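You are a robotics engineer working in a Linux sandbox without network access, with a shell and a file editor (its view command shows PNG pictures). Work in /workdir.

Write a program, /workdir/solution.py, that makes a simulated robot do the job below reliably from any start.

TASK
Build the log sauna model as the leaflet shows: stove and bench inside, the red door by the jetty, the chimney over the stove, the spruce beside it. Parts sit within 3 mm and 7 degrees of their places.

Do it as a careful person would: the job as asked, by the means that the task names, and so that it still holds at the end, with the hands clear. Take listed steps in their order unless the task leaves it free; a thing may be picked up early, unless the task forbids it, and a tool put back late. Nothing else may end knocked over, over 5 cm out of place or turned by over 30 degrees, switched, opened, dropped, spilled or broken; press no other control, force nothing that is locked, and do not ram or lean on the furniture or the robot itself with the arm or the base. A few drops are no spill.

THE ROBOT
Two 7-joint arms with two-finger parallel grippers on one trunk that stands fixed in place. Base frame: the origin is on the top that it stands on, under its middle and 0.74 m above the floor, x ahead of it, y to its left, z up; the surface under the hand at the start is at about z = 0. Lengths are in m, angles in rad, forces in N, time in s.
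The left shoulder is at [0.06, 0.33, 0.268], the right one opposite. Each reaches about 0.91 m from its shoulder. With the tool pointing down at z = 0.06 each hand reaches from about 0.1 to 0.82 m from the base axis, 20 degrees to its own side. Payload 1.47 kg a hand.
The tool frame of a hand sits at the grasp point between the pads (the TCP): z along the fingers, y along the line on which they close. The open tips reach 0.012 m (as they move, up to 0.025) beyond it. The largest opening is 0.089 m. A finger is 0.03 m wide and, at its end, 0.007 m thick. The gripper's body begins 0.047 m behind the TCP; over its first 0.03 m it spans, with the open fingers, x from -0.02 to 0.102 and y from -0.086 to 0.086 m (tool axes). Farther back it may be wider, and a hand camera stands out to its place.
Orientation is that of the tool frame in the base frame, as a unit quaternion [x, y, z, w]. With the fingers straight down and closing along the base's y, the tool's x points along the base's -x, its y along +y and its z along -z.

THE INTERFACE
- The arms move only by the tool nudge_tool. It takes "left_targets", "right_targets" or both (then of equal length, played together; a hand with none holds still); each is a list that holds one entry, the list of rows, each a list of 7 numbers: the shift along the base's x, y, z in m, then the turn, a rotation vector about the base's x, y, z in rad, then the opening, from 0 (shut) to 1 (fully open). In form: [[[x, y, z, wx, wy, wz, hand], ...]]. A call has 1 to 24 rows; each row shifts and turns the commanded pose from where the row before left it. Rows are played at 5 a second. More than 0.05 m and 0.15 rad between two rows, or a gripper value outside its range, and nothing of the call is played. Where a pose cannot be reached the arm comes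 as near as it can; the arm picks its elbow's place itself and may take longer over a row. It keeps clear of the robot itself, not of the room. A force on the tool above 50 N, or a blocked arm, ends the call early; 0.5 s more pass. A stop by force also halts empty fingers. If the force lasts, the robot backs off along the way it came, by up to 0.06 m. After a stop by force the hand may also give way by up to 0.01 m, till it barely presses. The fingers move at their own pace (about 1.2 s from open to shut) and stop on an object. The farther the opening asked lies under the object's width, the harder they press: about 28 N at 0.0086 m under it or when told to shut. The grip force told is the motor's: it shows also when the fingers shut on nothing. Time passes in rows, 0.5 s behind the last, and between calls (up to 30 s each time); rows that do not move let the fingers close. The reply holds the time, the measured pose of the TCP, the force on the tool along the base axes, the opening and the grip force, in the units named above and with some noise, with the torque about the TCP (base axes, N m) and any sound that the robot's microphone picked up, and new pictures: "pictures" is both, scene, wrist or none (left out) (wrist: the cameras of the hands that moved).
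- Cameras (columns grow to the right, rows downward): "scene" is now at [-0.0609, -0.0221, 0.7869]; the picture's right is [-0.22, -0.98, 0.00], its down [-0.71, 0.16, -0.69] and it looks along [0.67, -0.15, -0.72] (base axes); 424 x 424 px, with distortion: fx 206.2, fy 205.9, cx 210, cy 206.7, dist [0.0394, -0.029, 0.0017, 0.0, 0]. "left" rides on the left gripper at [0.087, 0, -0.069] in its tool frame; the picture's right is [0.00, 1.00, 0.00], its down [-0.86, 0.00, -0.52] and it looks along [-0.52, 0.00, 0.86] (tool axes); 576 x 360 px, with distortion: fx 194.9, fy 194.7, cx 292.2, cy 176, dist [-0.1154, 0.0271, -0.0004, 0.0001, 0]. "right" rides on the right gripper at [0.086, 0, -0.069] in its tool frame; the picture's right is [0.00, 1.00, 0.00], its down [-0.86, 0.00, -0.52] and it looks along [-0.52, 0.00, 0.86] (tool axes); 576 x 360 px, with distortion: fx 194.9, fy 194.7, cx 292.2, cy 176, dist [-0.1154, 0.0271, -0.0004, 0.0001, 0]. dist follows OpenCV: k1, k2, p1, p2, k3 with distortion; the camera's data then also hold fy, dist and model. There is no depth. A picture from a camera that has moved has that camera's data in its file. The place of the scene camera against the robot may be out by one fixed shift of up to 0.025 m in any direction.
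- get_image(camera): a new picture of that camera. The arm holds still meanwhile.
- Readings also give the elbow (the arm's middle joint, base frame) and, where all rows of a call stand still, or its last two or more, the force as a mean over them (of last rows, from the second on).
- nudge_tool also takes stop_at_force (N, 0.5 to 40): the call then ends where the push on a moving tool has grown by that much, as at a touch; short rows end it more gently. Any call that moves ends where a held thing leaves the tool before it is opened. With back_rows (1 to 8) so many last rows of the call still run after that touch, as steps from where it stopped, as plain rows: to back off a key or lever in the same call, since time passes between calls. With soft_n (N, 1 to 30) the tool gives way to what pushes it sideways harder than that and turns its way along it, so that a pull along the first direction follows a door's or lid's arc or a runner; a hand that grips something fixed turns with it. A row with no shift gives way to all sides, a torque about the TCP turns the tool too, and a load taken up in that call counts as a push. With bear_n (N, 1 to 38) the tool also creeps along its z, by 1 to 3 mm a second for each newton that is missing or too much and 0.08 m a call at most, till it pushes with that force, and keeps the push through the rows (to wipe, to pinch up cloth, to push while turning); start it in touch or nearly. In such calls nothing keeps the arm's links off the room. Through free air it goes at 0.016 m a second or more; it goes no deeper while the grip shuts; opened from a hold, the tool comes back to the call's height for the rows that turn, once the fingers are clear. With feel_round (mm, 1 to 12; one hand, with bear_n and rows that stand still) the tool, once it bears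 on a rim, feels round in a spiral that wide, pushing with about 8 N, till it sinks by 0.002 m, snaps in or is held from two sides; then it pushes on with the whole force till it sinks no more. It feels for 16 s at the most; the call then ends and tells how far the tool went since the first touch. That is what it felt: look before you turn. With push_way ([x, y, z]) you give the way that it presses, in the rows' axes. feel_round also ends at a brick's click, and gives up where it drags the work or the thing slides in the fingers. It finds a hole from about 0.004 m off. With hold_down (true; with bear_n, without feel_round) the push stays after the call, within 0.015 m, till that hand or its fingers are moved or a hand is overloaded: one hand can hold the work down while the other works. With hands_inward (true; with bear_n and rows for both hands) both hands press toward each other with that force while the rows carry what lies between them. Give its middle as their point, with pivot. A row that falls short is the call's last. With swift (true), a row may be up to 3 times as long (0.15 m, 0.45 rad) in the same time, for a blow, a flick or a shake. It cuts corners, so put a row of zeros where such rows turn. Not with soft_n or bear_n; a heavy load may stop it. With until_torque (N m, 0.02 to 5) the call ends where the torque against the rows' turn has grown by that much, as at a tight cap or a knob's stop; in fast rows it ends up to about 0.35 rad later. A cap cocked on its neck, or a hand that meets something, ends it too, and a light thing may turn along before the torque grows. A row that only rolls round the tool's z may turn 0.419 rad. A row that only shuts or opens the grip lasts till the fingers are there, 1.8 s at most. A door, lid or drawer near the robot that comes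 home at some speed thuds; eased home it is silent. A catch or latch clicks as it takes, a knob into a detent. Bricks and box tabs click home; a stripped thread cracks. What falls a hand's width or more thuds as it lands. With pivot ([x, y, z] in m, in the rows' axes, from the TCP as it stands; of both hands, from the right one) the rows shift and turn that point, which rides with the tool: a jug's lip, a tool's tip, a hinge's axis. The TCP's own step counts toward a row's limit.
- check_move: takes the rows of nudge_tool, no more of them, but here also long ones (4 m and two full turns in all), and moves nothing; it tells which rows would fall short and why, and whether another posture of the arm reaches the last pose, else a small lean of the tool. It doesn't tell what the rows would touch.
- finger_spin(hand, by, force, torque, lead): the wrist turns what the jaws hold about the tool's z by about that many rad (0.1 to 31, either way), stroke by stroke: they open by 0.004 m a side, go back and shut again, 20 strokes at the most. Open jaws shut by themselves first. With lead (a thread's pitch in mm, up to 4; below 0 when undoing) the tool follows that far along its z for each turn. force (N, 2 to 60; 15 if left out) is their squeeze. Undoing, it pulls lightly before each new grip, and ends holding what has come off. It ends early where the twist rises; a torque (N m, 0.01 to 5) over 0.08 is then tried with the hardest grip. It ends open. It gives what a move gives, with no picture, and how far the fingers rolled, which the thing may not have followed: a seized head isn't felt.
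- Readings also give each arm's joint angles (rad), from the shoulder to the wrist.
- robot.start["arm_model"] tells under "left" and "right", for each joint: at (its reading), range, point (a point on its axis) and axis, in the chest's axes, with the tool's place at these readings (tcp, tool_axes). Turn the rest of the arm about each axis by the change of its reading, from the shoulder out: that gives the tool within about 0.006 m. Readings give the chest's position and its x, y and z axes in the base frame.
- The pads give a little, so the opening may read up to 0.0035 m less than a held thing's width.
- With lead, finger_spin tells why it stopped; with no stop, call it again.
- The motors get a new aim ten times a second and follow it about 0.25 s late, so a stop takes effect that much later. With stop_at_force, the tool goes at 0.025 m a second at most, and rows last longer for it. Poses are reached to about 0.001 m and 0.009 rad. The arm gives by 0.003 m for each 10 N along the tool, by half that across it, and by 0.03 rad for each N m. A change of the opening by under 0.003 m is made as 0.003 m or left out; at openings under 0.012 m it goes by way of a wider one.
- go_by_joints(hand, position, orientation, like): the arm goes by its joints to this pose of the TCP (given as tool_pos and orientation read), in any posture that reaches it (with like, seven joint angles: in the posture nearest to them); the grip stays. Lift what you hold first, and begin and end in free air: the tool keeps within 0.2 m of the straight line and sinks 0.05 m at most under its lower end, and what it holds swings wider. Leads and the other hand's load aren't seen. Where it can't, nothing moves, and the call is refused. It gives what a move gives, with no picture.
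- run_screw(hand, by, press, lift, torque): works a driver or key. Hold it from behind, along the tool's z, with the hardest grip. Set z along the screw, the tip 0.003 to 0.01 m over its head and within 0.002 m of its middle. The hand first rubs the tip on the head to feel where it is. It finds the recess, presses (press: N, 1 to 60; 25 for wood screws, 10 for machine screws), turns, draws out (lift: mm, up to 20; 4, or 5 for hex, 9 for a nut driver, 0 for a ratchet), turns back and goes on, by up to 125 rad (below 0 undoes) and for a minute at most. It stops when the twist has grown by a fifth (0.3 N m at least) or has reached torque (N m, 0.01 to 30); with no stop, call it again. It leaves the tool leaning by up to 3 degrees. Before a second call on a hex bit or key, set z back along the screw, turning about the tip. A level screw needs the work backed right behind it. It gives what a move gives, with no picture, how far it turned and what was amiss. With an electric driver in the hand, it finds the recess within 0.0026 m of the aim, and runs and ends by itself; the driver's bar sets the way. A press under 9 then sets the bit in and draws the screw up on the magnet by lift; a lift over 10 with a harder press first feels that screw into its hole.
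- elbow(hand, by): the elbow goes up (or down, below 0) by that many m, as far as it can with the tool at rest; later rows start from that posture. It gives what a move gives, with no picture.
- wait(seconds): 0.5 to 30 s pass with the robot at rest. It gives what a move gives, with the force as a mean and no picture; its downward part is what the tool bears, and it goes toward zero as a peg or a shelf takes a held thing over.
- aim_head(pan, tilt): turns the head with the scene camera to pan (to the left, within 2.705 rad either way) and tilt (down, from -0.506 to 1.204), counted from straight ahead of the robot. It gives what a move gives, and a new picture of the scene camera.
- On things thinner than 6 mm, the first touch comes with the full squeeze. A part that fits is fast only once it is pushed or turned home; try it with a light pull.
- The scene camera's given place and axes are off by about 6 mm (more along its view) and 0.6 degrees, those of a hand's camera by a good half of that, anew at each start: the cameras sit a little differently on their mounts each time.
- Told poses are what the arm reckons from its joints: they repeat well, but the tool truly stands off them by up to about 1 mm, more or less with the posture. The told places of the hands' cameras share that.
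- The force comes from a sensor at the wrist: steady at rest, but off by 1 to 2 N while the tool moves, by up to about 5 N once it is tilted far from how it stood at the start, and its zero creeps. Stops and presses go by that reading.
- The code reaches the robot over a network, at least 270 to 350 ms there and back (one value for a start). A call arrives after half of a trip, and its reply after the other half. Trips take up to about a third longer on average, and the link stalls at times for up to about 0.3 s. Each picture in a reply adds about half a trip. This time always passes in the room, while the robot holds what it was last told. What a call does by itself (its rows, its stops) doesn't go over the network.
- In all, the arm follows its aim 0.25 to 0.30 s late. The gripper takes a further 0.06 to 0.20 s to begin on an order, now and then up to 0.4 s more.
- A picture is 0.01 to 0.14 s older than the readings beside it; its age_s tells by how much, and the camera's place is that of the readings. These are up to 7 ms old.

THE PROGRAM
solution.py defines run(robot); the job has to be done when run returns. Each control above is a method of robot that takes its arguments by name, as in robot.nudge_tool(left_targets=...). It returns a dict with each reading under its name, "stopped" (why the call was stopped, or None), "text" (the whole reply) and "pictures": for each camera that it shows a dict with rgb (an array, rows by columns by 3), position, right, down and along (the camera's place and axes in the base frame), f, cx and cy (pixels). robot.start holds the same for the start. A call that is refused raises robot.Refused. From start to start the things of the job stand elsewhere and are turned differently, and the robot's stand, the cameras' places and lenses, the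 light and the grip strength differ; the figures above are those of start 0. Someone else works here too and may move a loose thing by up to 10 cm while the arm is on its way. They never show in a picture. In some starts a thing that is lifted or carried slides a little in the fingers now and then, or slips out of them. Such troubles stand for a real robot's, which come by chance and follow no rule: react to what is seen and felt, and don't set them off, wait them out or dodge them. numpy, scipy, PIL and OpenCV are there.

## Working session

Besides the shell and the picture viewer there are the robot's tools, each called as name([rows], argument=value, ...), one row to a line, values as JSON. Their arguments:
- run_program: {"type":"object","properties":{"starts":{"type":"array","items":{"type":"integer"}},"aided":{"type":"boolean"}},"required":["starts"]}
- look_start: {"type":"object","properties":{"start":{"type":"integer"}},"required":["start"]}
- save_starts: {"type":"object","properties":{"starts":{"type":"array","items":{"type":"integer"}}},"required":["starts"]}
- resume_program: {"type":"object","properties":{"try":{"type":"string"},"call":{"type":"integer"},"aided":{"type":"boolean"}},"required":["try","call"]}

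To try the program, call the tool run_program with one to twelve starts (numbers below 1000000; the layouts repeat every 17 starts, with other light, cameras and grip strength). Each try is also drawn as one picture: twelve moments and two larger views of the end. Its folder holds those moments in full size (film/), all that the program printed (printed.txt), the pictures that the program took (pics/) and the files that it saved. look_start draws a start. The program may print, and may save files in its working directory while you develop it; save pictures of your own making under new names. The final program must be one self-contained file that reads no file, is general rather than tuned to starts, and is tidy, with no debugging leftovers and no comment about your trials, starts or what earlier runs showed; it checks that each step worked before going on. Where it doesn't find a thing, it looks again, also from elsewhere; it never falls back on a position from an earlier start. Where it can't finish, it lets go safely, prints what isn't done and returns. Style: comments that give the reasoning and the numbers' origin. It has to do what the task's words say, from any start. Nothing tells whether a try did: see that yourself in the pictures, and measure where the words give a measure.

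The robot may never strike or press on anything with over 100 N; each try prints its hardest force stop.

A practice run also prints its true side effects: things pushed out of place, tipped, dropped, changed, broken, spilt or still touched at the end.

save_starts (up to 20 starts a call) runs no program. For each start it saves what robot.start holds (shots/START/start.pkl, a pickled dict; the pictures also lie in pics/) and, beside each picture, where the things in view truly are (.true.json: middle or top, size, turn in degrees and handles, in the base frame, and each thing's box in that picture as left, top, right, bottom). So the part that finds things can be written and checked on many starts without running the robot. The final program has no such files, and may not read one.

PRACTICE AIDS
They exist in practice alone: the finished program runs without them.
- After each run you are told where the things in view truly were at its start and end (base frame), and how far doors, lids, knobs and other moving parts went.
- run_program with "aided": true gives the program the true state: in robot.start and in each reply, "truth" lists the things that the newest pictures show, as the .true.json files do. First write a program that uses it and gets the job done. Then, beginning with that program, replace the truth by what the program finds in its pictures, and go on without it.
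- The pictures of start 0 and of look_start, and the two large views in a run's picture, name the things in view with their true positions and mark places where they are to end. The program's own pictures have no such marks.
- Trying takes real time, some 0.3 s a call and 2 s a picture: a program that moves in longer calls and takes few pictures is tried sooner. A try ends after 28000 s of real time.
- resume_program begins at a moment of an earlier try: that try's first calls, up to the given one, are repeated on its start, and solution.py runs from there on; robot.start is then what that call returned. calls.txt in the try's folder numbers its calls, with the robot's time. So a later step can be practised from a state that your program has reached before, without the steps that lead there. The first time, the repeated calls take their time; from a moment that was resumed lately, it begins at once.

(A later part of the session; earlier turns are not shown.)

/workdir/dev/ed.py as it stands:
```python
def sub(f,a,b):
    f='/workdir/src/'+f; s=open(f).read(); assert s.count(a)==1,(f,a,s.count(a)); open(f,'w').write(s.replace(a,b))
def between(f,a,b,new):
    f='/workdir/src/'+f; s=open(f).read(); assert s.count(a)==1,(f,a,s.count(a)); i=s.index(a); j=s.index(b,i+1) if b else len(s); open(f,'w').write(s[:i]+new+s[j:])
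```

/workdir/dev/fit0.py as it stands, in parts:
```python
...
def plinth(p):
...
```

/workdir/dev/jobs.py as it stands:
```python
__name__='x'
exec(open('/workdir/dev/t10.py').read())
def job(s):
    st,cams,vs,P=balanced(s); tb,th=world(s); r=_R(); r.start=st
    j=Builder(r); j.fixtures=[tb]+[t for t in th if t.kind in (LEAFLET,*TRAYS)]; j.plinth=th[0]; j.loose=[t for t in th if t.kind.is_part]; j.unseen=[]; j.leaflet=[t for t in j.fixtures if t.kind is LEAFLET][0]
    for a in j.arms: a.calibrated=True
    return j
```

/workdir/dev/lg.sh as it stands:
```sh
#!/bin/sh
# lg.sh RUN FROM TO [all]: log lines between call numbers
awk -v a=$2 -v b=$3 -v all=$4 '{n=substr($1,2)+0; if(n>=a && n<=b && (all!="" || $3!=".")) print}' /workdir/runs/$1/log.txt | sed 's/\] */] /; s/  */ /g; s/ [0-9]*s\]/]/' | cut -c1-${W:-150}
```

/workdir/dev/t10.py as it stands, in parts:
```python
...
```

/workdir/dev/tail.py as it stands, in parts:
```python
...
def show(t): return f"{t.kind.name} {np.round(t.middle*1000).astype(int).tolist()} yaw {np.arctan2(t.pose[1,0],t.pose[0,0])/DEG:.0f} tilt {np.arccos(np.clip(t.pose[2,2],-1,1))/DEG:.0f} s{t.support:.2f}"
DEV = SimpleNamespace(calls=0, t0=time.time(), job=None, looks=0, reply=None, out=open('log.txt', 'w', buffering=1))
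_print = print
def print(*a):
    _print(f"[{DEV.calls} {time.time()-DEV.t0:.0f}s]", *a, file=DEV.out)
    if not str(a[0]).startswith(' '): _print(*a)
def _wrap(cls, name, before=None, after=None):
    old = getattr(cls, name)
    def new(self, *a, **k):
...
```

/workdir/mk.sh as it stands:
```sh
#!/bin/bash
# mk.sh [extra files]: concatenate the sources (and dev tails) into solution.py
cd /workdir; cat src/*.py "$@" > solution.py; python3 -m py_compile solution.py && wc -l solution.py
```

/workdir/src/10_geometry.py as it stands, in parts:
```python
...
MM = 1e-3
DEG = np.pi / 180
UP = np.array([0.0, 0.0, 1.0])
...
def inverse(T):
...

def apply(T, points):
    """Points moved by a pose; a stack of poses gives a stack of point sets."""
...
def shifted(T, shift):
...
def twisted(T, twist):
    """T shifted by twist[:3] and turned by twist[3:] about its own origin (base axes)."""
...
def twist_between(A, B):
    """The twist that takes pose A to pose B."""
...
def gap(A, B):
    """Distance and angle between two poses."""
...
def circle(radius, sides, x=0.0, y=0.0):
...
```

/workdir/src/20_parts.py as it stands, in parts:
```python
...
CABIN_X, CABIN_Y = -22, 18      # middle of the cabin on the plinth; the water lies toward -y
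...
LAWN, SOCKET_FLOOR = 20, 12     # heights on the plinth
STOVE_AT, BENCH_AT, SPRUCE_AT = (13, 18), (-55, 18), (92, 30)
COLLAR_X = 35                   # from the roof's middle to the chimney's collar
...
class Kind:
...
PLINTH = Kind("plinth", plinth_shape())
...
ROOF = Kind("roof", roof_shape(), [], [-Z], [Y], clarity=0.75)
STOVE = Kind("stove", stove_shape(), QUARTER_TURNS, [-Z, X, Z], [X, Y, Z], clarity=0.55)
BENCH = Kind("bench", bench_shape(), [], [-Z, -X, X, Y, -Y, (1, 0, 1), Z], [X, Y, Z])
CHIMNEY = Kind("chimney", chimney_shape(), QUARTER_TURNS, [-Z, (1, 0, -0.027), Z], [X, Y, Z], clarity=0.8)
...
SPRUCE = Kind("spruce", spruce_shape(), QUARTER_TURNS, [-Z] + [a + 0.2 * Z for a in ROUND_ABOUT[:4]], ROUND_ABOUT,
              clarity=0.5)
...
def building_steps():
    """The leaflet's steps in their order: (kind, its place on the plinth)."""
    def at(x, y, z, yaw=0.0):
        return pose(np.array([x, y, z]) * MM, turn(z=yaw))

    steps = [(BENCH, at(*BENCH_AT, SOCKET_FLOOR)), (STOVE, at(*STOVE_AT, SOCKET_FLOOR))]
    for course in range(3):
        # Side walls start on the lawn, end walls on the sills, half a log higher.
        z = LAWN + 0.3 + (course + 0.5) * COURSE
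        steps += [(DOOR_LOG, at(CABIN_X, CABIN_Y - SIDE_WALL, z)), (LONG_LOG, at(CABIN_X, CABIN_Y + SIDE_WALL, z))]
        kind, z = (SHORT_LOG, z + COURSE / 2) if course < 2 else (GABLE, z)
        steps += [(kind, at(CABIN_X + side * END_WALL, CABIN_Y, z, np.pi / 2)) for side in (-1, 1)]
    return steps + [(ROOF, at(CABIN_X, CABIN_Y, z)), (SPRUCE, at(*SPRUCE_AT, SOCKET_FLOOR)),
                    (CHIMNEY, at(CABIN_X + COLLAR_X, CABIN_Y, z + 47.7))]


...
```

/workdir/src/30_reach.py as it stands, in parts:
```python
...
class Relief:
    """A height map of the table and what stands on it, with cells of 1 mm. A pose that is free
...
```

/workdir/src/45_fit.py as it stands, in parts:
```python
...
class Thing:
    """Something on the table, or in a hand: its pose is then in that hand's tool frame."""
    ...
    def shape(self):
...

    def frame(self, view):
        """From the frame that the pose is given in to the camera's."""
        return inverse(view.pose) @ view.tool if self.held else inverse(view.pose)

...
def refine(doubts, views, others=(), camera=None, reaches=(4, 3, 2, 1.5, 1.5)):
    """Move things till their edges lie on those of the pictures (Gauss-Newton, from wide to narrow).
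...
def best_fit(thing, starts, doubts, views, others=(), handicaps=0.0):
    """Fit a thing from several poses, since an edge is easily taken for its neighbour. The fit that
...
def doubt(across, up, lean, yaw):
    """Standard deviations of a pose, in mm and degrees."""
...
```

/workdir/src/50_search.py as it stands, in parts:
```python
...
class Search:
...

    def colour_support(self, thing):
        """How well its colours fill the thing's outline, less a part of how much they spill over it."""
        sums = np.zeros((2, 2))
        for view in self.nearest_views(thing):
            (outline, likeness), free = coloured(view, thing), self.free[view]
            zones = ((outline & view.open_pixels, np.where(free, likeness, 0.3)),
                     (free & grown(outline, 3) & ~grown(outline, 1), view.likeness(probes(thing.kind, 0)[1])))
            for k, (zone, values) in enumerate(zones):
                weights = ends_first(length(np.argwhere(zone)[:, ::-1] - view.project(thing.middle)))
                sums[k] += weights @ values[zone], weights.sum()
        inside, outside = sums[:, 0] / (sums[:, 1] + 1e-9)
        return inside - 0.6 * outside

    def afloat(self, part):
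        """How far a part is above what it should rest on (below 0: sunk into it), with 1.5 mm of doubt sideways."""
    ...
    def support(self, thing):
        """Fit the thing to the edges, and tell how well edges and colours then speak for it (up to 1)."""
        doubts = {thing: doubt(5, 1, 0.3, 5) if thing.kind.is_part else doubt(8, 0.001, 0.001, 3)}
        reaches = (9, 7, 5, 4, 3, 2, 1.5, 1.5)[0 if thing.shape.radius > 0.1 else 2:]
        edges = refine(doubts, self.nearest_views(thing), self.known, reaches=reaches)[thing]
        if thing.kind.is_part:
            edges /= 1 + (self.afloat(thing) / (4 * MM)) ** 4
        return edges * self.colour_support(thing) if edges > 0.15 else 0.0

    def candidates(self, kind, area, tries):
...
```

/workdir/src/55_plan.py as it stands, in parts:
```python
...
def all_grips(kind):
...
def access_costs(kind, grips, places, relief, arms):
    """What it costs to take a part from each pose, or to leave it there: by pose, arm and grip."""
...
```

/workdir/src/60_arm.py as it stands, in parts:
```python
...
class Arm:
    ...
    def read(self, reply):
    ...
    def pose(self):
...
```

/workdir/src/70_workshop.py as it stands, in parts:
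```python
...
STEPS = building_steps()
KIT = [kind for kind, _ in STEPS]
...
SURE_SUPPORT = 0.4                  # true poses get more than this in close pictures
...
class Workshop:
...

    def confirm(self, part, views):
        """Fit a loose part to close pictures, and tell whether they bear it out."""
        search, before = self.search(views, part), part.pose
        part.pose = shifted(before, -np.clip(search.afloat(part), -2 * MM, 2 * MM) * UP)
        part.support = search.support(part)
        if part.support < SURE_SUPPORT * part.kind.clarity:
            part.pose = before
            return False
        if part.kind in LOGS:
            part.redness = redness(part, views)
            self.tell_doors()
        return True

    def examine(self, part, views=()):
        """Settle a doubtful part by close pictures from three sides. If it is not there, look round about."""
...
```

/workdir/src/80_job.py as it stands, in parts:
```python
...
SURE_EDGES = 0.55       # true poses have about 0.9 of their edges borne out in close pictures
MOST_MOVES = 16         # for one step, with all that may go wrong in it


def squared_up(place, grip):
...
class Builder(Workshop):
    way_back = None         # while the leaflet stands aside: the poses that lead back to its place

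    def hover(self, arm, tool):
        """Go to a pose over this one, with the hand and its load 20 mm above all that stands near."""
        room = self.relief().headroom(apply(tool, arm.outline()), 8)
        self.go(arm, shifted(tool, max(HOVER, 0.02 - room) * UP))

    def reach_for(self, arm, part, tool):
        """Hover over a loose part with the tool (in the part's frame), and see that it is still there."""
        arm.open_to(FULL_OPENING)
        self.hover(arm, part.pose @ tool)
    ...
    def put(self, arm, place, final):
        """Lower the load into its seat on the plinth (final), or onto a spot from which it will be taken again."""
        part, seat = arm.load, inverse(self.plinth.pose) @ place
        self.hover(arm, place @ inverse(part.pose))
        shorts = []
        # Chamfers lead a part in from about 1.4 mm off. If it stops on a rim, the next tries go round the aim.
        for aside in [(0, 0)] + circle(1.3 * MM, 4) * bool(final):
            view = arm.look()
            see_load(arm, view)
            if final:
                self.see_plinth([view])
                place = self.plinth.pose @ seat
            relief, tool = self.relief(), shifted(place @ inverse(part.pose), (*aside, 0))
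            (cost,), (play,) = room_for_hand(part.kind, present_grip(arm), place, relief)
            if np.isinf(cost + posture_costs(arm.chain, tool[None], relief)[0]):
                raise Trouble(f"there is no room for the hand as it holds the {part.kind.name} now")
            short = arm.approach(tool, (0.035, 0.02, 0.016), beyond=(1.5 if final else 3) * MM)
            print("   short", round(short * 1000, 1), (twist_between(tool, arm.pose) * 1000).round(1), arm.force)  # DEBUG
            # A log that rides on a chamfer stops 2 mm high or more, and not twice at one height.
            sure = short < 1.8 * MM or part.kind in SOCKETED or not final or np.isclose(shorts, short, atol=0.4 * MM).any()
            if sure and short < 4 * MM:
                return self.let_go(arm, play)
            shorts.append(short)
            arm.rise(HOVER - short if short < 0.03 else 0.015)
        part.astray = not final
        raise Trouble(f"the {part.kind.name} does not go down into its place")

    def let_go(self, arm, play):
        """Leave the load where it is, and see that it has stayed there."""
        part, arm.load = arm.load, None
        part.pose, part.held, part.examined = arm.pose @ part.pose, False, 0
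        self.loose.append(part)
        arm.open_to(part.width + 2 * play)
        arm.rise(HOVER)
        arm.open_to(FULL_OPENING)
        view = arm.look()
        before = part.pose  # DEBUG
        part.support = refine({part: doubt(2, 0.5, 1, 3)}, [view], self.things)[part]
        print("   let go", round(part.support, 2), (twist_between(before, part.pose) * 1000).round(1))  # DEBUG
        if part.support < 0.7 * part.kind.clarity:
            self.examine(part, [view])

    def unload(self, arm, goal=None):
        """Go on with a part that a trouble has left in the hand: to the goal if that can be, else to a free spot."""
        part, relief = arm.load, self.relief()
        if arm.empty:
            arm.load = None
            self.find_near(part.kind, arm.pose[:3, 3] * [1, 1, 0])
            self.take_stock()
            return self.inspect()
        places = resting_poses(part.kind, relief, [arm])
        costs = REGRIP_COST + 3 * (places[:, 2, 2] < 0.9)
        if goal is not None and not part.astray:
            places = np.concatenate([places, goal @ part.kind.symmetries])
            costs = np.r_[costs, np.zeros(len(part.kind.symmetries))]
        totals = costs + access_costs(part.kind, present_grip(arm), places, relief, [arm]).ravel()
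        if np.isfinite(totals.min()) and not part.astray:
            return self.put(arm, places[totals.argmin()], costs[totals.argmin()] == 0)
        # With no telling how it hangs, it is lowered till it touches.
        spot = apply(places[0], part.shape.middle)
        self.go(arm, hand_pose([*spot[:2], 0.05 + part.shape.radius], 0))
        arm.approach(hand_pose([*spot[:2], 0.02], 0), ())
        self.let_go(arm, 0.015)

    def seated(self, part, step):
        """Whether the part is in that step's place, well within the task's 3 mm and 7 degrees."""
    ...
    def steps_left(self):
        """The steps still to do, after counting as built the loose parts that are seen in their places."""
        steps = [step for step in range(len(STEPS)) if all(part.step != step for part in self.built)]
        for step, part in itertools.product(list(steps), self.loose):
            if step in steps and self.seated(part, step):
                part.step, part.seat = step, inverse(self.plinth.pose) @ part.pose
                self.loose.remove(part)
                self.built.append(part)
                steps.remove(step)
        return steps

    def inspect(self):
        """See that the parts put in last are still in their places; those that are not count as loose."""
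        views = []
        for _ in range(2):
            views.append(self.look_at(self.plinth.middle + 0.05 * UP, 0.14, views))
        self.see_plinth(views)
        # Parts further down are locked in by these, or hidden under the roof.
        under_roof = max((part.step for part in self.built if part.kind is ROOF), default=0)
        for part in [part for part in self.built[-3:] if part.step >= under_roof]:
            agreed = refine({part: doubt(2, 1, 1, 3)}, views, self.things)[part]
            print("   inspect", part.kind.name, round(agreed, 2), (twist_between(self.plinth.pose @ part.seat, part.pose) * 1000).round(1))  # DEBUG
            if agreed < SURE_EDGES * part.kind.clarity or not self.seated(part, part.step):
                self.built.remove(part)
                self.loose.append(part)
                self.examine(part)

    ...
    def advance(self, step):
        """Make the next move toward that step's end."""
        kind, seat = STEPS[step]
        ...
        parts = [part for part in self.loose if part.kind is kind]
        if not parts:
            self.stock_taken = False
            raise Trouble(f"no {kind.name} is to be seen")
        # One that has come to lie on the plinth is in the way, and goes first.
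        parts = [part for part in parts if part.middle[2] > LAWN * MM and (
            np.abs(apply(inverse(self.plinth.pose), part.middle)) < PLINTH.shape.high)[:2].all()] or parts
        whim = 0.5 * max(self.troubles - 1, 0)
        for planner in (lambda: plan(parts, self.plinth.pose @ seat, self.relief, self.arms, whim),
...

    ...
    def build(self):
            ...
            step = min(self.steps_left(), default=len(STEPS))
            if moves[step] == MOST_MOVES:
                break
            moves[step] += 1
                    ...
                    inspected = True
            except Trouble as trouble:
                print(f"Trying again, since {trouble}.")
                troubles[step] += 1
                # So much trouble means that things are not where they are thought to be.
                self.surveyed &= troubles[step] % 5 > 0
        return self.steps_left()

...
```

```bash
cd /workdir && python3 - <<'E'
exec(open('/workdir/dev/ed.py').read())
sub('45_fit.py','''    def frame(self, view):''','''    def lies_on(self, plinth):
        return (np.abs(apply(inverse(plinth.pose), self.middle)) < plinth.shape.high)[:2].all()

    def frame(self, view):''')
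sub('50_search.py','''    def colour_support(self, thing):
        """How well its colours fill the thing's outline, less a part of how much they spill over it."""
''','''    def colour_support(self, thing, in_front):
        """How well its colours fill the thing's outline, less a part of how much they spill over it.
        Pixels of known things count as far as it is sure to be in front of them (0 to 1)."""
''')
sub('50_search.py','np.where(free, likeness, 0.3)),','np.where(free, likeness, 0.3 + in_front * (likeness - 0.3))),')
sub('50_search.py','''        return edges * self.colour_support(thing) if edges > 0.15 else 0.0
''','''        # On the cabin wood lies on wood. There the edges decide: a log that is not there has up to 0.67 of them.
        on_plinth = any(other.kind is PLINTH and thing.lies_on(other) for other in self.known)
        return edges * self.colour_support(thing, on_plinth * np.clip((edges - 0.65) / 0.1, 0, 1)) if edges > 0.15 else 0.0
''')
between('70_workshop.py','    def confirm(self, part, views):','        if part.support < SURE_SUPPORT','''    def steps_open(self):
        return [step for step in range(len(STEPS)) if all(part.step != step for part in self.built)]

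    def seats_near(self, part):
        """The poses within 10 mm of a part in which it would fill a place on the plinth."""
        seats = [self.plinth.pose @ STEPS[step][1] @ part.kind.symmetries for step in self.steps_open() if KIT[step] is part.kind]
        middle = pose(part.shape.middle)
        return [seat for seat in itertools.chain(*seats) if np.less(gap(seat @ middle, part.pose @ middle), (0.01, 0.3)).all()]

    def confirm(self, part, views):
        """Fit a loose part to close pictures, and tell whether they bear it out."""
        before, seats = part.pose, self.seats_near(part)
        if seats:
            # Among its likes its colour tells nothing: 0.7 of its edges then count as SURE_SUPPORT does elsewhere.
            part.support = best_fit(part, [before, *seats], doubt(1, 0.5, 1, 2), views, self.things) - 0.3 * part.kind.clarity
        else:
            search = self.search(views, part)
            part.pose = shifted(before, -np.clip(search.afloat(part), -2 * MM, 2 * MM) * UP)
            part.support = search.support(part)
''')
between('80_job.py','        before = part.pose  # DEBUG','    def unload(','''        before = part.pose  # DEBUG
        agreed = best_fit(part, [part.pose, *self.seats_near(part)], doubt(1.5, 0.5, 1, 2), [view], self.things)
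        print("   let go", round(agreed, 2), (twist_between(before, part.pose) * 1000).round(1))  # DEBUG
        part.support = agreed
        if agreed < 0.7 * part.kind.clarity:
            self.examine(part, [view])

''')
sub('80_job.py','''        steps = [step for step in range(len(STEPS)) if all(part.step != step for part in self.built)]
        for step, part in itertools.product(list(steps), self.loose):
            if step in steps and self.seated(part, step):
                part.step, part.seat = step, inverse(self.plinth.pose) @ part.pose
                self.loose.remove(part)
                self.built.append(part)
                steps.remove(step)
        return steps
''','''        for step, part in itertools.product(self.steps_open(), self.loose):
            if step in self.steps_open() and self.seated(part, step):
                part.step, part.seat = step, inverse(self.plinth.pose) @ part.pose
                self.loose.remove(part)
                self.built.append(part)
        return self.steps_open()
''')
sub('80_job.py','''        parts = [part for part in parts if part.middle[2] > LAWN * MM and (
            np.abs(apply(inverse(self.plinth.pose), part.middle)) < PLINTH.shape.high)[:2].all()] or parts
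''','''        parts = [part for part in parts if part.lies_on(self.plinth)] or parts
''')
sub('80_job.py','''            agreed = refine({part: doubt(2, 1, 1, 3)}, views, self.things)[part]
''','''            agreed = best_fit(part, [part.pose], doubt(1.5, 0.5, 1, 2), views, self.things)
''')
E
./mk.sh; grep -n "inspect" runs/019_start*/log.txt | cut -c1-140 | sed 's/  */ /g' | grep -v "^.*\. [rl] " | head -20
```

```text
2325 solution.py
runs/019_start22/log.txt:1459:[907 3755s] inspect long log 0.77 [-0. -0.6 0.2 -4.4 10.5 -9.6]
runs/019_start22/log.txt:1460:[907 3755s] inspect gable 0.74 [-0.2 -0.6 -1.8 0.9 9.1 -3.1]
runs/019_start22/log.txt:1461:[907 3755s] inspect gable 0.83 [ 0.4 0.2 -1.7 -3. 7.3 1.5]
runs/019_start33/log.txt:1273:[788 3336s] inspect long log 0.65 [-0.6 0.8 -0.3 -6. -6.1 9.7]
runs/019_start33/log.txt:1274:[788 3336s] inspect gable 0.82 [-0.9 0.7 -0. 3.4 3.1 -0.9]
runs/019_start33/log.txt:1275:[788 3336s] inspect gable 0.74 [-0.5 0.2 -0. 10.4 -2.4 0.1]
runs/019_start33/log.txt:1610:[999 4127s] inspect roof 0.8 [ 0.3 0.1 0.8 -2.4 0.8 1.5]
```

```bash
cd /workdir && python3 - <<'E'
exec(open('/workdir/dev/ed.py').read())
sub('20_parts.py','steps = [(BENCH, at(*BENCH_AT, SOCKET_FLOOR)), (STOVE, at(*STOVE_AT, SOCKET_FLOOR))]','steps = [(STOVE, at(*STOVE_AT, SOCKET_FLOOR)), (BENCH, at(*BENCH_AT, SOCKET_FLOOR))]')
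sub('20_parts.py','''[(ROOF, at(CABIN_X, CABIN_Y, z)), (SPRUCE, at(*SPRUCE_AT, SOCKET_FLOOR)),
                    (CHIMNEY, at(CABIN_X + COLLAR_X, CABIN_Y, z + 47.7))]''','''[(ROOF, at(CABIN_X, CABIN_Y, z)), (CHIMNEY, at(CABIN_X + COLLAR_X, CABIN_Y, z + 47.7)),
                    (SPRUCE, at(*SPRUCE_AT, SOCKET_FLOOR))]''')
sub('80_job.py','''        shorts = []
        # Chamfers lead a part in from about 1.4 mm off. If it stops on a rim, the next tries go round the aim.
        for aside in [(0, 0)] + circle(1.3 * MM, 4) * bool(final):
''','''        # Chamfers lead a part in from about 1.4 mm off. If it stops on a rim, the next tries go round the aim.
        # The spruce's foot also jams if it is turned by over 2 degrees.
        aims, shorts = [(0, 0, 0)] + [(x, y, 0) for x, y in circle(1.3 * MM, 4)], []
        aims += [(0, 0, yaw * DEG) for yaw in (4, -4, 8, -8) if part.kind is SPRUCE]
        for x, y, yaw in aims if final else aims[:1]:
''')
sub('80_job.py','shifted(place @ inverse(part.pose), (*aside, 0))','twisted(place, [x, y, 0, 0, 0, yaw]) @ inverse(part.pose)')
sub('80_job.py','''            except Trouble as trouble:
                print(f"Trying again, since {trouble}.")
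                troubles[step] += 1
''','''            except Exception as trouble:    # a sum that fails on odd pictures is met like any other trouble
                print(f"Trying again, since {trouble}.")
                troubles[step] += 1
''')
sub('80_job.py','''            except Trouble as trouble:
                print(f"Trying again, since {trouble}.")


''','''            except Exception as trouble:
                print(f"Trying again, since {trouble}.")


''')
sub('80_job.py','''        if not parts:
            self.stock_taken = False
''','''        if not parts:
            self.stock_taken, self.lost = False, self.lost + 1
''')
sub('80_job.py','''            if moves[step] == MOST_MOVES:
''','''            if moves[step] == MOST_MOVES or self.lost == MOST_SEARCHES:
''')
sub('80_job.py','''with all that may go wrong in it
''','''with all that may go wrong in it
MOST_SEARCHES = 4       # of the whole table, for a part that stays lost
''')
sub('80_job.py','''that lead back to its place
''','''that lead back to its place
    lost = 0                # searches in a row that have not found the part that comes next
''')
sub('80_job.py','''        # One that has come to lie''','''        self.lost = 0
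        # One that has come to lie''')
sub('80_job.py','''            self.stock_taken, self.lost = False, self.lost + 1
''','''            self.lost += 1
            self.stock_taken, self.surveyed = False, self.lost != 2
''')
s=open('/workdir/dev/tail.py').read()
s=s.replace("""    if not str(a[0]).startswith(' '): _print(*a)
""","""    if not str(a[0]).startswith(' '): _print(*a)
    if str(a[0]).startswith('Trying') and not isinstance(sys.exc_info()[1], Trouble): _print('BUG', traceback.format_exc()[-600:]); _print('BUG', traceback.format_exc(), file=DEV.out)
""")
open('/workdir/dev/tail.py','w').write(s)
E
./mk.sh; cat dev/t11.py | cut -c1-200
```

```text
2331 solution.py
__name__='x'
exec(open('/workdir/dev/t10.py').read())
class R: pass
for s in map(int,sys.argv[1:]):
    st,cams,vs,P=balanced(s); tb,th=world(s); r=R(); r.start=st
    j=Builder(r); j.fixtures=[tb]+[t for t in th if t.kind in (LEAFLET,*TRAYS)]; j.plinth=th[0]; j.loose=[t for t in th if t.kind.is_part]; j.unseen=[]
    j.right.calibrated=True; j.left.parked=True
    for t in j.loose:
        if t.kind is LONG_LOG: t.redness=redness(t,Search(vs).nearest_views(t))
    j.tell_doors(); print('--',s,sorted(round(float(t.redness),2) for t in j.loose if t.kind in LOGS))
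    for kind,seat in building_steps():
      for _ in range(4):
        parts=[t for t in j.loose if t.kind is kind]; t0=time.time()
        if not parts: print('none',kind.name); break
        m=plan(parts,j.plinth.pose@seat,j.relief,j.arms)
        if np.isinf(m.cost): print('\n  NO PLAN',kind.name,[show(p) for p in parts],f'{time.time()-t0:.0f}s'); m.part=parts[0]; m.final=True; m.place=j.plinth.pose@seat
        else:
            sl=[round(np.arccos(np.clip(-(p@m.grip.tool)[2,2],-1,1))/DEG) for p in (m.part.pose@m.frame,m.place)]
            print(f"{kind.name[:5]}:{m.arm.side[0]}{'H' if m.handover else ''}{'' if m.final else '*'} {m.cost:.1f} {sl[0]}/{sl[1]} {time.time()-t0:.0f}s;",end=' ',flush=True)
        m.part.pose=m.place
        if m.final: j.loose.remove(m.part); j.built.append(m.part); break
    print()
```

```bash
cd /workdir && cat > dev/t9.py <<'E'
exec(open('/workdir/dev/jobs.py').read())
for s in map(int,sys.argv[1:]):
    j=job(s); sp=[t for t in j.loose if t.kind is SPRUCE]
    j.loose=[]; j.built=[Thing(k,j.plinth.pose@p) for k,p in STEPS[:-1]]; out=[]
    for n in (15,16):
        rel=Relief(j.fixtures+[j.plinth]+j.built[:n],floor=-0.02); g=all_grips(SPRUCE); goals=j.plinth.pose@STEPS[-1][1]@SPRUCE.symmetries
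        c=access_costs(SPRUCE,g,goals,rel,j.arms)+g.cost; out.append((round(float(c.min()),1),int((c<c.min()+2).sum())))
    print(s,out,show(j.plinth))
E
export OMP_NUM_THREADS=1; python3 dev/t9.py 17 18 19 20 22 23 > /tmp/a.txt 2>&1 & python3 dev/t9.py 24 26 28 29 32 33; wait; cat /tmp/a.txt
```

```text
24 [(3.7, 1452), (3.7, 1208)] plinth [471, 130, 15] yaw 90 tilt 0
26 [(3.7, 404), (3.7, 384)] plinth [578, -156, 15] yaw 27 tilt 0
28 [(3.7, 1822), (3.7, 1566)] plinth [594, -145, 15] yaw 172 tilt 0
29 [(3.8, 912), (3.8, 780)] plinth [566, -456, 15] yaw -178 tilt 0
32 [(3.7, 1154), (3.7, 1028)] plinth [484, -458, 15] yaw 90 tilt 0
33 [(3.7, 1136), (3.7, 1010)] plinth [539, -453, 15] yaw 96 tilt 0
17 [(3.7, 1842), (3.7, 1592)] plinth [486, -161, 15] yaw 87 tilt 0
18 [(3.7, 530), (3.7, 528)] plinth [566, -456, 15] yaw -19 tilt 0
19 [(3.7, 502), (3.7, 500)] plinth [591, -444, 15] yaw -15 tilt 0
20 [(3.7, 642), (3.7, 638)] plinth [536, -151, 15] yaw 4 tilt 0
22 [(3.7, 1938), (3.7, 1678)] plinth [549, -100, 15] yaw 89 tilt 0
23 [(3.7, 984), (3.7, 858)] plinth [458, -361, 15] yaw -91 tilt 0
```

run_program(starts=[46,39,35,43], aided=true)

```text
start 46: the program ran to its end; ended at 2263 s after 924 calls; force stops 0; side effects: none; picture: runs/020_start46/film.png
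truly, at the start (base frame, m): sauna plinth middle [0.564, -0.458, 0.015], turned -178.0 degrees; model stove middle [0.714, -0.899, 0.011], turned -75.0 degrees; model sauna bench middle [0.628, -0.782, 0.025], turned -54.0 degrees; door log middle [0.657, -0.226, 0.019], turned 88.0 degrees; long log middle [0.613, -0.225, 0.019], turned 88.0 degrees; short log middle [0.71, -0.728, 0.007], turned -104.0 degrees; short log middle [0.607, -0.676, 0.019], turned 90.0 degrees; door log middle [0.569, -0.223, 0.019], turned 88.0 degrees; long log middle [0.525, -0.221, 0.019], turned 88.0 degrees; short log middle [0.561, -0.676, 0.019], turned 90.0 degrees; short log middle [0.515, -0.676, 0.019], turned 90.0 degrees; door log middle [0.481, -0.22, 0.019], turned 88.0 degrees; long log middle [0.437, -0.218, 0.019], turned 88.0 degrees; model gable middle [0.469, -0.676, 0.03], turned 90.0 degrees; model gable middle [0.36, -0.6, 0.007], turned -104.0 degrees; model roof middle [0.458, -0.889, 0.039], turned -149.0 degrees
truly, at the end (base frame, m): sauna plinth middle [0.564, -0.458, 0.015], turned -178.0 degrees; door log middle [0.585, -0.433, 0.031], turned 2.0 degrees; long log middle [0.589, -0.517, 0.031], turned -178.0 degrees; short log middle [0.525, -0.477, 0.061], turned -88.0 degrees; short log middle [0.649, -0.473, 0.041], turned 92.0 degrees; door log middle [0.585, -0.433, 0.071], turned -178.0 degrees; long log middle [0.589, -0.517, 0.051], turned -178.0 degrees; short log middle [0.525, -0.477, 0.041], turned -88.0 degrees; door log middle [0.586, -0.433, 0.051], turned -178.0 degrees; long log middle [0.588, -0.517, 0.071], turned -178.0 degrees; model gable middle [0.524, -0.477, 0.092], turned -88.0 degrees; model roof middle [0.587, -0.475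, 0.101], turned -178.0 degrees; model chimney middle [0.552, -0.476, 0.14], turned 2.0 degrees; model spruce middle [0.473, -0.491, 0.047], turned 93.0 degrees; sauna leaflet middle [0.23, -0.53, 0.133], turned 93.0 degrees; gable board middle [0.533, -0.765, 0.005], turned 91.0 degrees
Trying again, since the fingers did not get hold of the stove.
Trying again, since there is no clear way for the arm.
Trying again, since there is no clear way for the arm.
Trying again, since the bench did not show where it had been seen.
Trying again, since the fingers did not get hold of the short log.
Trying again, since the fingers did not get hold of the short log.
Trying again, since the fingers did not get hold of the short log.
Trying again, since the fingers did not get hold of the short log.
Trying again, since the fingers did not get hold of the short log.
The sauna is built.
end: built 17 2769s cpu 310s rss 668

start 39: the program ran to its end; ended at 2145 s after 823 calls; force stops 0; side effects: sauna short0 on the floor; picture: runs/020_start39/film.png
truly, at the start (base frame, m): sauna plinth middle [0.55, -0.098, 0.015], turned 89.0 degrees; model stove middle [0.64, -0.545, 0.027], turned 90.0 degrees; model sauna bench middle [0.661, -0.489, 0.025], turned 160.0 degrees; door log middle [0.66, 0.142, 0.019], turned 92.0 degrees; long log middle [0.616, 0.14, 0.019], turned 92.0 degrees; short log middle [0.651, -0.376, 0.019], turned 79.0 degrees; short log middle [0.607, -0.326, 0.019], turned 90.0 degrees; door log middle [0.572, 0.138, 0.019], turned 92.0 degrees; long log middle [0.528, 0.137, 0.019], turned 92.0 degrees; short log middle [0.561, -0.326, 0.019], turned 90.0 degrees; short log middle [0.515, -0.326, 0.019], turned 90.0 degrees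; door log middle [0.484, 0.135, 0.019], turned 92.0 degrees; long log middle [0.44, 0.133, 0.019], turned 92.0 degrees; model gable middle [0.469, -0.326, 0.03], turned 90.0 degrees; model gable middle [0.423, -0.326, 0.03], turned 90.0 degrees; model roof middle [0.467, -0.52, 0.039], turned 28.0 degrees
truly, at the end (base frame, m): sauna plinth middle [0.55, -0.098, 0.015], turned 89.0 degrees; model stove middle [0.532, -0.085, 0.031], turned 179.0 degrees; model sauna bench middle [0.531, -0.152, 0.029], turned 89.0 degrees; door log middle [0.66, 0.142, 0.019], turned 92.0 degrees; long log middle [0.616, 0.14, 0.019], turned 92.0 degrees; short log middle [0.27, -0.72, -0.733], turned 172.0 degrees; short log middle [0.532, -0.058, 0.041], turned -1.0 degrees; door log middle [0.573, -0.121, 0.051], turned 89.0 degrees; long log middle [0.489, -0.119, 0.031], turned -91.0 degrees; short log middle [0.53, -0.182, 0.061], turned 179.0 degrees; short log middle [0.53, -0.182, 0.041], turned 179.0 degrees; door log middle [0.573, -0.121, 0.031], turned -91.0 degrees; long log middle [0.489, -0.119, 0.051], turned 89.0 degrees; model gable middle [0.469, -0.326, 0.03], turned 90.0 degrees; model gable middle [0.423, -0.326, 0.03], turned 90.0 degrees; model roof middle [0.467, -0.52, 0.039], turned 28.0 degrees
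Trying again, since there is no room for the hand as it holds the short log now.
Trying again, since the short log has slipped out of the fingers.
Trying again, since no short log is to be seen.
Trying again, since no short log is to be seen.
Trying again, since no short log is to be seen.
Trying again, since no short log is to be seen.
Not in place: short log, door log, long log, gable, gable, roof, chimney, spruce
end: built 9 2637s cpu 471s rss 662

start 35: the program ran to its end; ended at 1656 s after 749 calls; force stops 0; side effects: none; picture: runs/020_start35/film.png
truly, at the start (base frame, m): sauna plinth middle [0.568, -0.457, 0.015], turned -19.0 degrees; model stove middle [0.604, -0.909, 0.027], turned -91.0 degrees; model sauna bench middle [0.696, -0.84, 0.022], turned 65.0 degrees; door log middle [0.67, -0.215, 0.019], turned 90.0 degrees; long log middle [0.626, -0.215, 0.019], turned 90.0 degrees; short log middle [0.678, -0.718, 0.019], turned -53.0 degrees; short log middle [0.607, -0.676, 0.019], turned 90.0 degrees; door log middle [0.582, -0.215, 0.019], turned 90.0 degrees; long log middle [0.538, -0.215, 0.019], turned 90.0 degrees; short log middle [0.561, -0.676, 0.019], turned 90.0 degrees; short log middle [0.515, -0.676, 0.019], turned 90.0 degrees; door log middle [0.494, -0.215, 0.019], turned 90.0 degrees; long log middle [0.45, -0.215, 0.019], turned 90.0 degrees; model gable middle [0.469, -0.676, 0.03], turned 90.0 degrees; model gable middle [0.423, -0.676, 0.03], turned 90.0 degrees; model roof middle [0.475, -0.924, 0.035], turned 166.0 degrees
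truly, at the end (base frame, m): sauna plinth middle [0.568, -0.457, 0.015], turned -19.0 degrees; short log middle [0.612, -0.453, 0.061], turned -110.0 degrees; short log middle [0.495, -0.412, 0.061], turned 71.0 degrees; door log middle [0.539, -0.473, 0.031], turned -19.0 degrees; short log middle [0.612, -0.453, 0.041], turned -109.0 degrees; short log middle [0.495, -0.412, 0.041], turned 71.0 degrees; door log middle [0.539, -0.473, 0.051], turned -19.0 degrees; model gable middle [0.494, -0.411, 0.092], turned 70.0 degrees; model roof middle [0.552, -0.432, 0.101], turned -20.0 degrees; model chimney middle [0.585, -0.444, 0.14], turned 70.0 degrees; model spruce middle [0.665, -0.459, 0.047], turned -19.0 degrees; sauna leaflet middle [0.22, -0.533, 0.133], turned 89.0 degrees; gable board middle [0.535, -0.766, 0.005], turned 90.0 degrees
Trying again, since the stove did not show where it had been seen.
Trying again, since the short log has slipped out of the fingers.
Trying again, since the short log did not show where it had been seen.
Trying again, since the short log did not show where it had been seen.
Trying again, since there is no room for the hand as it holds the spruce now.
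Trying again, since there is no room for the hand as it holds the spruce now.
The sauna is built.
end: built 17 2206s cpu 164s rss 551

start 43: the program ran to its end; ended at 1160 s after 565 calls; force stops 0; side effects: none; picture: runs/020_start43/film.png
truly, at the start (base frame, m): sauna plinth middle [0.579, -0.156, 0.015], turned 27.0 degrees; model stove middle [0.613, -0.591, 0.027], turned -52.0 degrees; model sauna bench middle [0.658, -0.52, 0.025], turned 58.0 degrees; door log middle [0.67, 0.085, 0.019], turned 90.0 degrees; long log middle [0.626, 0.085, 0.019], turned 90.0 degrees; short log middle [0.71, -0.379, 0.007], turned -92.0 degrees; short log middle [0.607, -0.376, 0.019], turned 90.0 degrees; door log middle [0.582, 0.085, 0.019], turned 90.0 degrees; long log middle [0.538, 0.085, 0.019], turned 90.0 degrees; short log middle [0.561, -0.376, 0.019], turned 90.0 degrees; short log middle [0.515, -0.376, 0.019], turned 90.0 degrees; door log middle [0.494, 0.085, 0.019], turned 90.0 degrees; long log middle [0.45, 0.085, 0.019], turned 90.0 degrees; model gable middle [0.469, -0.376, 0.03], turned 90.0 degrees; model gable middle [0.423, -0.376, 0.03], turned 90.0 degrees; model roof middle [0.457, -0.57, 0.039], turned 66.0 degrees
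truly, at the end (base frame, m): sauna plinth middle [0.579, -0.156, 0.015], turned 27.0 degrees; door log middle [0.57, -0.187, 0.071], turned -153.0 degrees; long log middle [0.532, -0.112, 0.031], turned -153.0 degrees; short log middle [0.496, -0.178, 0.061], turned 117.0 degrees; door log middle [0.57, -0.187, 0.031], turned -153.0 degrees; long log middle [0.532, -0.112, 0.071], turned 27.0 degrees; short log middle [0.496, -0.178, 0.041], turned -63.0 degrees; short log middle [0.607, -0.122, 0.041], turned -63.0 degrees; door log middle [0.57, -0.188, 0.051], turned 27.0 degrees; long log middle [0.532, -0.112, 0.051], turned 27.0 degrees; model gable middle [0.496, -0.177, 0.092], turned 117.0 degrees; model roof middle [0.551, -0.149, 0.101], turned 26.0 degrees; model chimney middle [0.582, -0.134, 0.14], turned -63.0 degrees; junior t-shirt middle [0.31, 0.561, 0.039], its own corners (two of the hem, then the upper outer ends) [[0.315, 0.642, 0.006], [0.333, 0.566, 0.005], [0.212, 0.545, 0.005], [0.383, 0.622, 0.007]], the middle of its top edge [0.257, 0.469, 0.006], 17% lying open; shirt tub middle [0.3, 0.57, 0.045], turned 180.0 degrees
The sauna is built.
end: built 17 1768s cpu 130s rss 379
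```

```bash
cd /workdir
sort -k2 -n /tmp/mem.log | head -2; awk '{s+=$3;n++} END{print s/n}' /tmp/mem.log; W=170 dev/lg.sh 020_start39 0 2000 | grep -n "no room\|slipped" | head; n=$(grep "no room for the hand" runs/020_start39/log.txt | head -1 | sed 's/\[\([0-9]*\).*/\1/'); W=170 dev/lg.sh 020_start39 $((n-22)) $((n+8)) all
```

```text
03:41:05 2534 0.47
03:50:35 2544 0.37
0.350254
138:[228] Trying again, since there is no room for the hand as it holds the short log now.
209:[355] Trying again, since the short log has slipped out of the fingers.
[206] . r play/slide t513 [ 489.7 -108.7 83.4] o14.1 [-0.6 -0.3 -0.5] 
[207] . r play/slide t515 [ 488.4 -108.4 68.9] o14.1 [-0.2 -0.2 -0.1] 
[208] . r play/slide t516 [ 490.2 -108.8 64.9] o14.1 [-0.3 -0.3 -0.4] 
[209] . r play/slide t519 [ 489.4 -108.6 49. ] o14.1 [-0.5 -0.5 -0.4] stopped in row 9 (right hand): the force on the tool changed by as much as was asked; the commanded 
[209] short 0.1 [ 0.2 0.2 0.1 -3.4 -0. 2.6] [-0.5 -0.5 -0.4]
[210] . r play/open_to t520 [ 489.4 -108.6 49. ] o28.2 [-0.6 -0.4 -0.2] 
[211] . r play/slide t522 [ 489.5 -109. 94.1] o28.2 [-0.4 -0.1 -0.6] 
[212] . r play/open_to t524 [ 489.5 -109. 93.8] o89.0 [-0.2 -0.3 -0.6] 
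[213] . r play/look t525 [ 489.5 -109. 93.8] o89.0 [-0.3 -0.4 -0.5] 
[213] let go 0.97 [ 0.1 -0. -0.1 2.3 1.4 2.5]
[213] == step 4 short log 0
[213] take right short log [652, -375, 19] yaw 79 tilt 0 s0.72 cost 5.0 final True handover False slant [15, 15] grip [19. -0. 31.] w 14
[213] way r [ 0.46 0.23 0.01 2.17 -0.01 0.74 -1.07] [ 0.04 0.58 0. 1.58 -0.29 1.05 1.96]
[214] . r play/slide t528 [ 489.7 -109. 109.4] o89.0 [-0.3 -0.5 -0.1] 
[215] . r travel/go t533 [ 655.2 -356.2 110.2] o89.0 [-0.7 0.1 -0.1] 
[216] . r play/slide t534 [ 654.6 -357.1 94.1] o89.0 [-0.4 0. -0.3] 
[217] . r play/look t536 [ 654.7 -357. 94.3] o89.0 [-0.6 -0.2 -0.3] 
[217] confirm True short log [651, -375, 19] yaw 79 tilt 0 s0.88 [-0.8 -0.4 0. -0.4 0.2 -0.9] 0
[218] . r play/open_to t538 [ 654.7 -357.1 94.2] o28.2 [-0.5 -0.1 -0.3] 
[219] . r play/slide t540 [ 654. -358.1 80.3] o28.2 [-0.6 -0.2 -0.1] 
[220] . r play/slide t542 [ 653.8 -357.5 65.2] o28.2 [-0.5 -0.2 0.1] 
[221] . r play/slide t544 [ 654.5 -357.6 49.6] o28.2 [-0.1 -0.6 -0.2] 
[222] . r play/open_to t546 [ 654.7 -357.6 49.7] o14.1 [ 0. -0.5 -0.2] 
[223] . r play/slide t548 [ 654. -357.4 94.8] o14.1 [ 0. 0. -0.3] 
[224] . r play/look t549 [ 654. -357.4 94.7] o14.1 [-0.1 -0.3 -0.5] 
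[224] load 0.96 [ 0.1 0.3 -0.1 1.2 2.8 4. ] 14.1
[224] way r [ 0.07 0.6 -0.04 1.6 -0.28 1.02 1.96] [ 0.34 0.01 0. 2.4 -0.2 0.49 0.53]
[225] . r play/slide t551 [ 654. -357.9 134.9] o14.1 [-0.3 -0.2 -0.3] 
[226] . r travel/go t554 [ 510.9 -180. 134.8] o14.1 [-0.4 -0.5 -0.6] 
[227] . r play/slide t556 [ 510.3 -180.7 117.2] o14.1 [-0.5 -0.3 -0.3] 
[228] . r play/look t557 [ 510.5 -180.6 117.4] o14.1 [-0.2 -0.2 -0.4] 
[228] load 0.95 [-0. 0. -0. 0.5 1.2 -1.2] 14.1
[228] plinth 0.97 [ 0.1 -0.1 0. -0. 0. 0.2]
[228] Trying again, since there is no room for the hand as it holds the short log now.
[228] == step 4 short log 1
[228] unload right short log False False
[228] way r [ 0.3 0.05 0.04 2.41 -0.24 0.44 0.56] [-0.4 0.5 -0.38 1.59 0. 1.28 2.39]
[229] . r play/slide t560 [ 510.4 -180.4 159.5] o14.1 [-0.1 -0.5 -0.3] 
[230] . r travel/go t563 [ 526.2 -588.3 155.4] o14.1 [-0.2 -0.3 -0.6] 
[231] . r travel/go t565 [ 453. -708.6 160.5] o14.1 [-0.3 -0.2 -0.6] 
[232] . r play/slide t569 [ 453.3 -709.1 86.2] o14.1 [-0.5 -0.2 -0.5] 
[233] . r play/look t571 [ 453.7 -709.1 85.1] o14.1 [-0.1 -0.6 -0.1] 
[233] load 0.97 [ 0. 0. -0.1 0.4 1.5 -1.8] 14.1
[234] . r play/slide t573 [ 451.9 -708.8 76.1] o14.1 [-0.1 -0.1 -0.2] 
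[235] . r play/slide t574 [ 452.6 -709.6 61.6] o14.1 [-0.4 -0.3 -0.2] 
[236] . r play/slide t576 [ 452.7 -709.7 56.6] o14.1 [-0.1 -0.5 -0.3] 
```

```bash
cd /workdir && W=170 dev/lg.sh 020_start39 338 356 all | cut -c1-140; echo; n=$(grep "slipped" runs/020_start35/log.txt | head -1 | sed 's/\[\([0-9]*\).*/\1/'); W=140 dev/lg.sh 020_start35 $((n-6)) $((n)) all;  W=140 dev/lg.sh 020_start35 $((n+1)) $((n+70)) | grep -v " way "
```

```text
[338] . l play/slide t844 [ 501.9 -180.9 86.4] o14.1 [-0.2 0.3 0.3] 
[339] . l play/slide t847 [ 502. -180.8 70.7] o14.1 [0.2 0.6 1.4] 
[339] short -0.4 [ 0.2 0.1 -0.4 4.4 -0.4 2.5] [0.2 0.6 1.4]
[340] . l play/open_to t848 [ 501.7 -180.9 69.7] o22.1 [-0.1 0.3 0.3] 
[341] . l play/slide t850 [ 501.1 -181. 115.5] o22.1 [-0.1 0.1 0.4] 
[342] . l play/open_to t852 [ 501.1 -180.9 115. ] o88.3 [0.1 0.1 0.1] 
[343] . l play/look t853 [ 501.1 -180.9 115. ] o88.3 [0. 0.2 0.1] 
[343] let go 0.96 [ 0.1 -0.6 0.3 -0.2 4.1 5.5]
[343] == step 5 short log 0
[343] take left short log [562, -325, 18] yaw 90 tilt 0 s0.69 cost 4.8 final True handover False slant [30, 30] grip [28. -0. 28.] w 14
[343] way l [ 0.57 0.7 0.51 1.57 -1.02 0.87 1.57] [ 0.65 1.18 0.45 0.69 -0.05 0.92 -0.79]
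[344] . l play/slide t856 [ 502. -180.7 134.9] o88.3 [-0.3 0.1 0.1] 
[345] . l travel/go t860 [ 561.4 -297.7 134.9] o88.3 [ 0.6 -0.5 0. ] 
[346] . l play/slide t862 [ 561.5 -295.9 91.6] o88.3 [ 0.6 -0.5 0.3] 
[347] . l play/look t864 [ 561.5 -296. 91.9] o88.3 [ 0.5 -0.4 0.5] 
[347] confirm True short log [563, -326, 19] yaw 90 tilt 0 s0.84 [ 1. -1.4 0.6 -0. -0.2 1.9] 0
[348] . l play/open_to t866 [ 561.4 -296. 91.7] o28.5 [ 0.7 -0.3 0.3] 
[349] . l play/slide t868 [ 562.2 -298. 76.5] o28.5 [ 0.9 -0.3 0.3] 
[350] . l play/slide t869 [ 562.5 -297.8 61.9] o28.5 [ 0.8 -0.7 0.3] 
[351] . l play/slide t872 [ 562.3 -298.4 47.3] o28.5 [ 0.8 -0.3 0. ] 
[352] . l play/open_to t873 [ 562.2 -298.5 47.3] o14.1 [ 0.9 -0.8 0.2] 
[353] . l play/slide t875 [ 562.7 -298.5 92. ] o14.1 [ 1.1 -0.5 0.1] 
[354] . l play/look t876 [ 562.9 -298.5 92.3] o14.1 [ 0.9 -0.7 0. ] 
[354] load 0.98 [-0.3 -0.1 0.2 -1.4 0.8 1. ] 14.1
[354] way l [ 0.64 1.25 0.49 0.7 -0.11 0.86 -0.8 ] [ 0.32 0.37 0.51 2. -0.99 0.64 1.51]
[355] . l play/slide t878 [ 563.3 -298.5 129.6] o0.0 [ 0.9 -0.4 0. ] stopped in row 5 (left hand): the held thing left the tool; the command
[355] Trying again, since the short log has slipped out of the fingers.
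[355] == step 5 short log 1
[355] unload left short log True False
[355] find_near short log [ 563. -299. 0.]
[356] . l play/open_to t881 [ 563.3 -298.5 129.2] o89.0 [ 0.8 -0.5 -0.2] 
[356] way l [ 0.65 1.22 0.49 0.66 -0.1 0.93 -0.78] [ 0.61 0.93 0.54 1.1 -0.54 0.93 1.17]

[245] . r play/slide t582 [ 693.1 -737.9 59.8] o27.9 [ 0.5 -0.2 0.4] 
[246] . r play/slide t584 [ 692.8 -736.7 44.4] o27.9 [ 0.2 -0.2 0. ] 
[247] . r play/open_to t586 [ 692.7 -736.7 44.3] o13.9 [ 0.3 -0.2 0.1] 
[248] . r play/slide t588 [ 692.6 -736.9 89.7] o13.9 [ 0.4 -0.2 -0.1] 
[249] . r play/look t589 [ 692.7 -736.8 89.5] o13.9 [ 0.5 -0.5 -0.1] 
[249] load 0.87 [-0.2 0.1 -0.3 0.8 -4.5 -1.2] 13.9
[249] way r [-0.41 1.01 -0.25 1. 0.14 0.9 0.32] [-0.18 0.41 -0.1 1.79 0.38 0.96 -1.73]
[250] . r play/slide t591 [ 692.8 -736.9 134.8] o13.9 [ 0. -0.7 -0.2] 
[251] . r travel/go t593 [ 683.8 -606.6 136.1] o0.0 [0.8 1.1 0.9] stopped (right hand): the held thing left the tool; the commanded pose is 
[251] Trying again, since the short log has slipped out of the fingers.
[251] == step 5 short log 1
[251] unload right short log True False
[251] find_near short log [ 682. -608. 0.]
[258] note find_near short log [706, -581, 6] yaw 15 tilt 90 s0.71
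[262] plinth 0.96 [-0.6 0.1 -0. 0. -0. 0.3]
[262] inspect door log 0.84 [-0.3 0.2 -0.4 2. -2.1 -3.8]
[262] inspect long log 0.92 [ -0.4 -0.1 -0.6 -14.4 6.8 -2.7]
[262] inspect short log 0.82 [ 0.4 0. -0.1 0.2 6.2 2.7]
[262] == step 5 short log 1
[262] take right short log [606, -677, 18] yaw 90 tilt 0 s0.73 cost 4.2 final True handover False slant [15, 15] grip [24. -0. 25.] w 14
[265] confirm False short log [606, -677, 18] yaw 90 tilt 0 s0.39 [0. 0. 0. 0. 0. 0.] 0
[265] examine short log [606, -677, 18] yaw 90 tilt 0 s0.39
[273] confirm False short log [606, -677, 18] yaw 90 tilt 0 s0.33 [0. 0. 0. 0. 0. 0.] 0
[273] note examine short log [602, -676, 18] yaw 96 tilt 0 s0.80
[273] Trying again, since the short log did not show where it had been seen.
[273] == step 5 short log 2
[273] take right short log [560, -677, 18] yaw 90 tilt 0 s0.67 cost 4.3 final True handover False slant [15, 15] grip [-24. -0. 25.] w 14
[277] confirm True short log [560, -677, 19] yaw 90 tilt 0 s0.83 [ 0.1 -0.6 1.3 0.1 0. -1.1] 0
[284] load 0.87 [ 0.1 0.1 -0.2 0.7 -2.3 -2.5] 13.9
[289] load 0.87 [ 0. -0.1 -0.1 -1.2 0.3 2. ] 13.9
[289] plinth 0.88 [ 0.2 0.8 0. -0. 0. 0.1]
[293] short 0.8 [-0.1 -0.3 0.8 -4.3 1.2 3. ] [ 0.5 -0.8 1.2]
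[297] let go 0.89 [-0.1 0.7 0. 10.4 -1.8 -3.6]
[297] == step 6 door log 0
[297] take right door log [493, -216, 18] yaw 90 tilt 0 s0.62 cost 1.4 final True handover False slant [0, 0] grip [ 0. -0. 19.] w 16
[300] confirm True door log [493, -216, 18] yaw 90 tilt 0 s0.86 [0.1 0.2 0.4 1.6 0. 1.6] 0.76
[307] load 0.97 [ 0.1 -0.1 -0.3 -0. 1.8 2.4] 16.4
[311] load 0.93 [-0. 0. 0. 0.4 0.1 -0.9] 16.4
[311] plinth 0.94 [ 0.1 -0.7 -0. 0. -0. -0.9]
[315] short 0.1 [ 0.2 -0.4 0.1 3.8 -1.9 2.8] [ 0.5 -0.7 0.7]
[319] let go 0.87 [-0.3 0.3 0.1 1.3 -6.1 -0.2]
[319] == step 7 long log 0
[319] take right long log [537, -216, 18] yaw 90 tilt 0 s0.74 cost 1.4 final True handover False slant [0, 0] grip [ 0. -0. 19.] w 14
```

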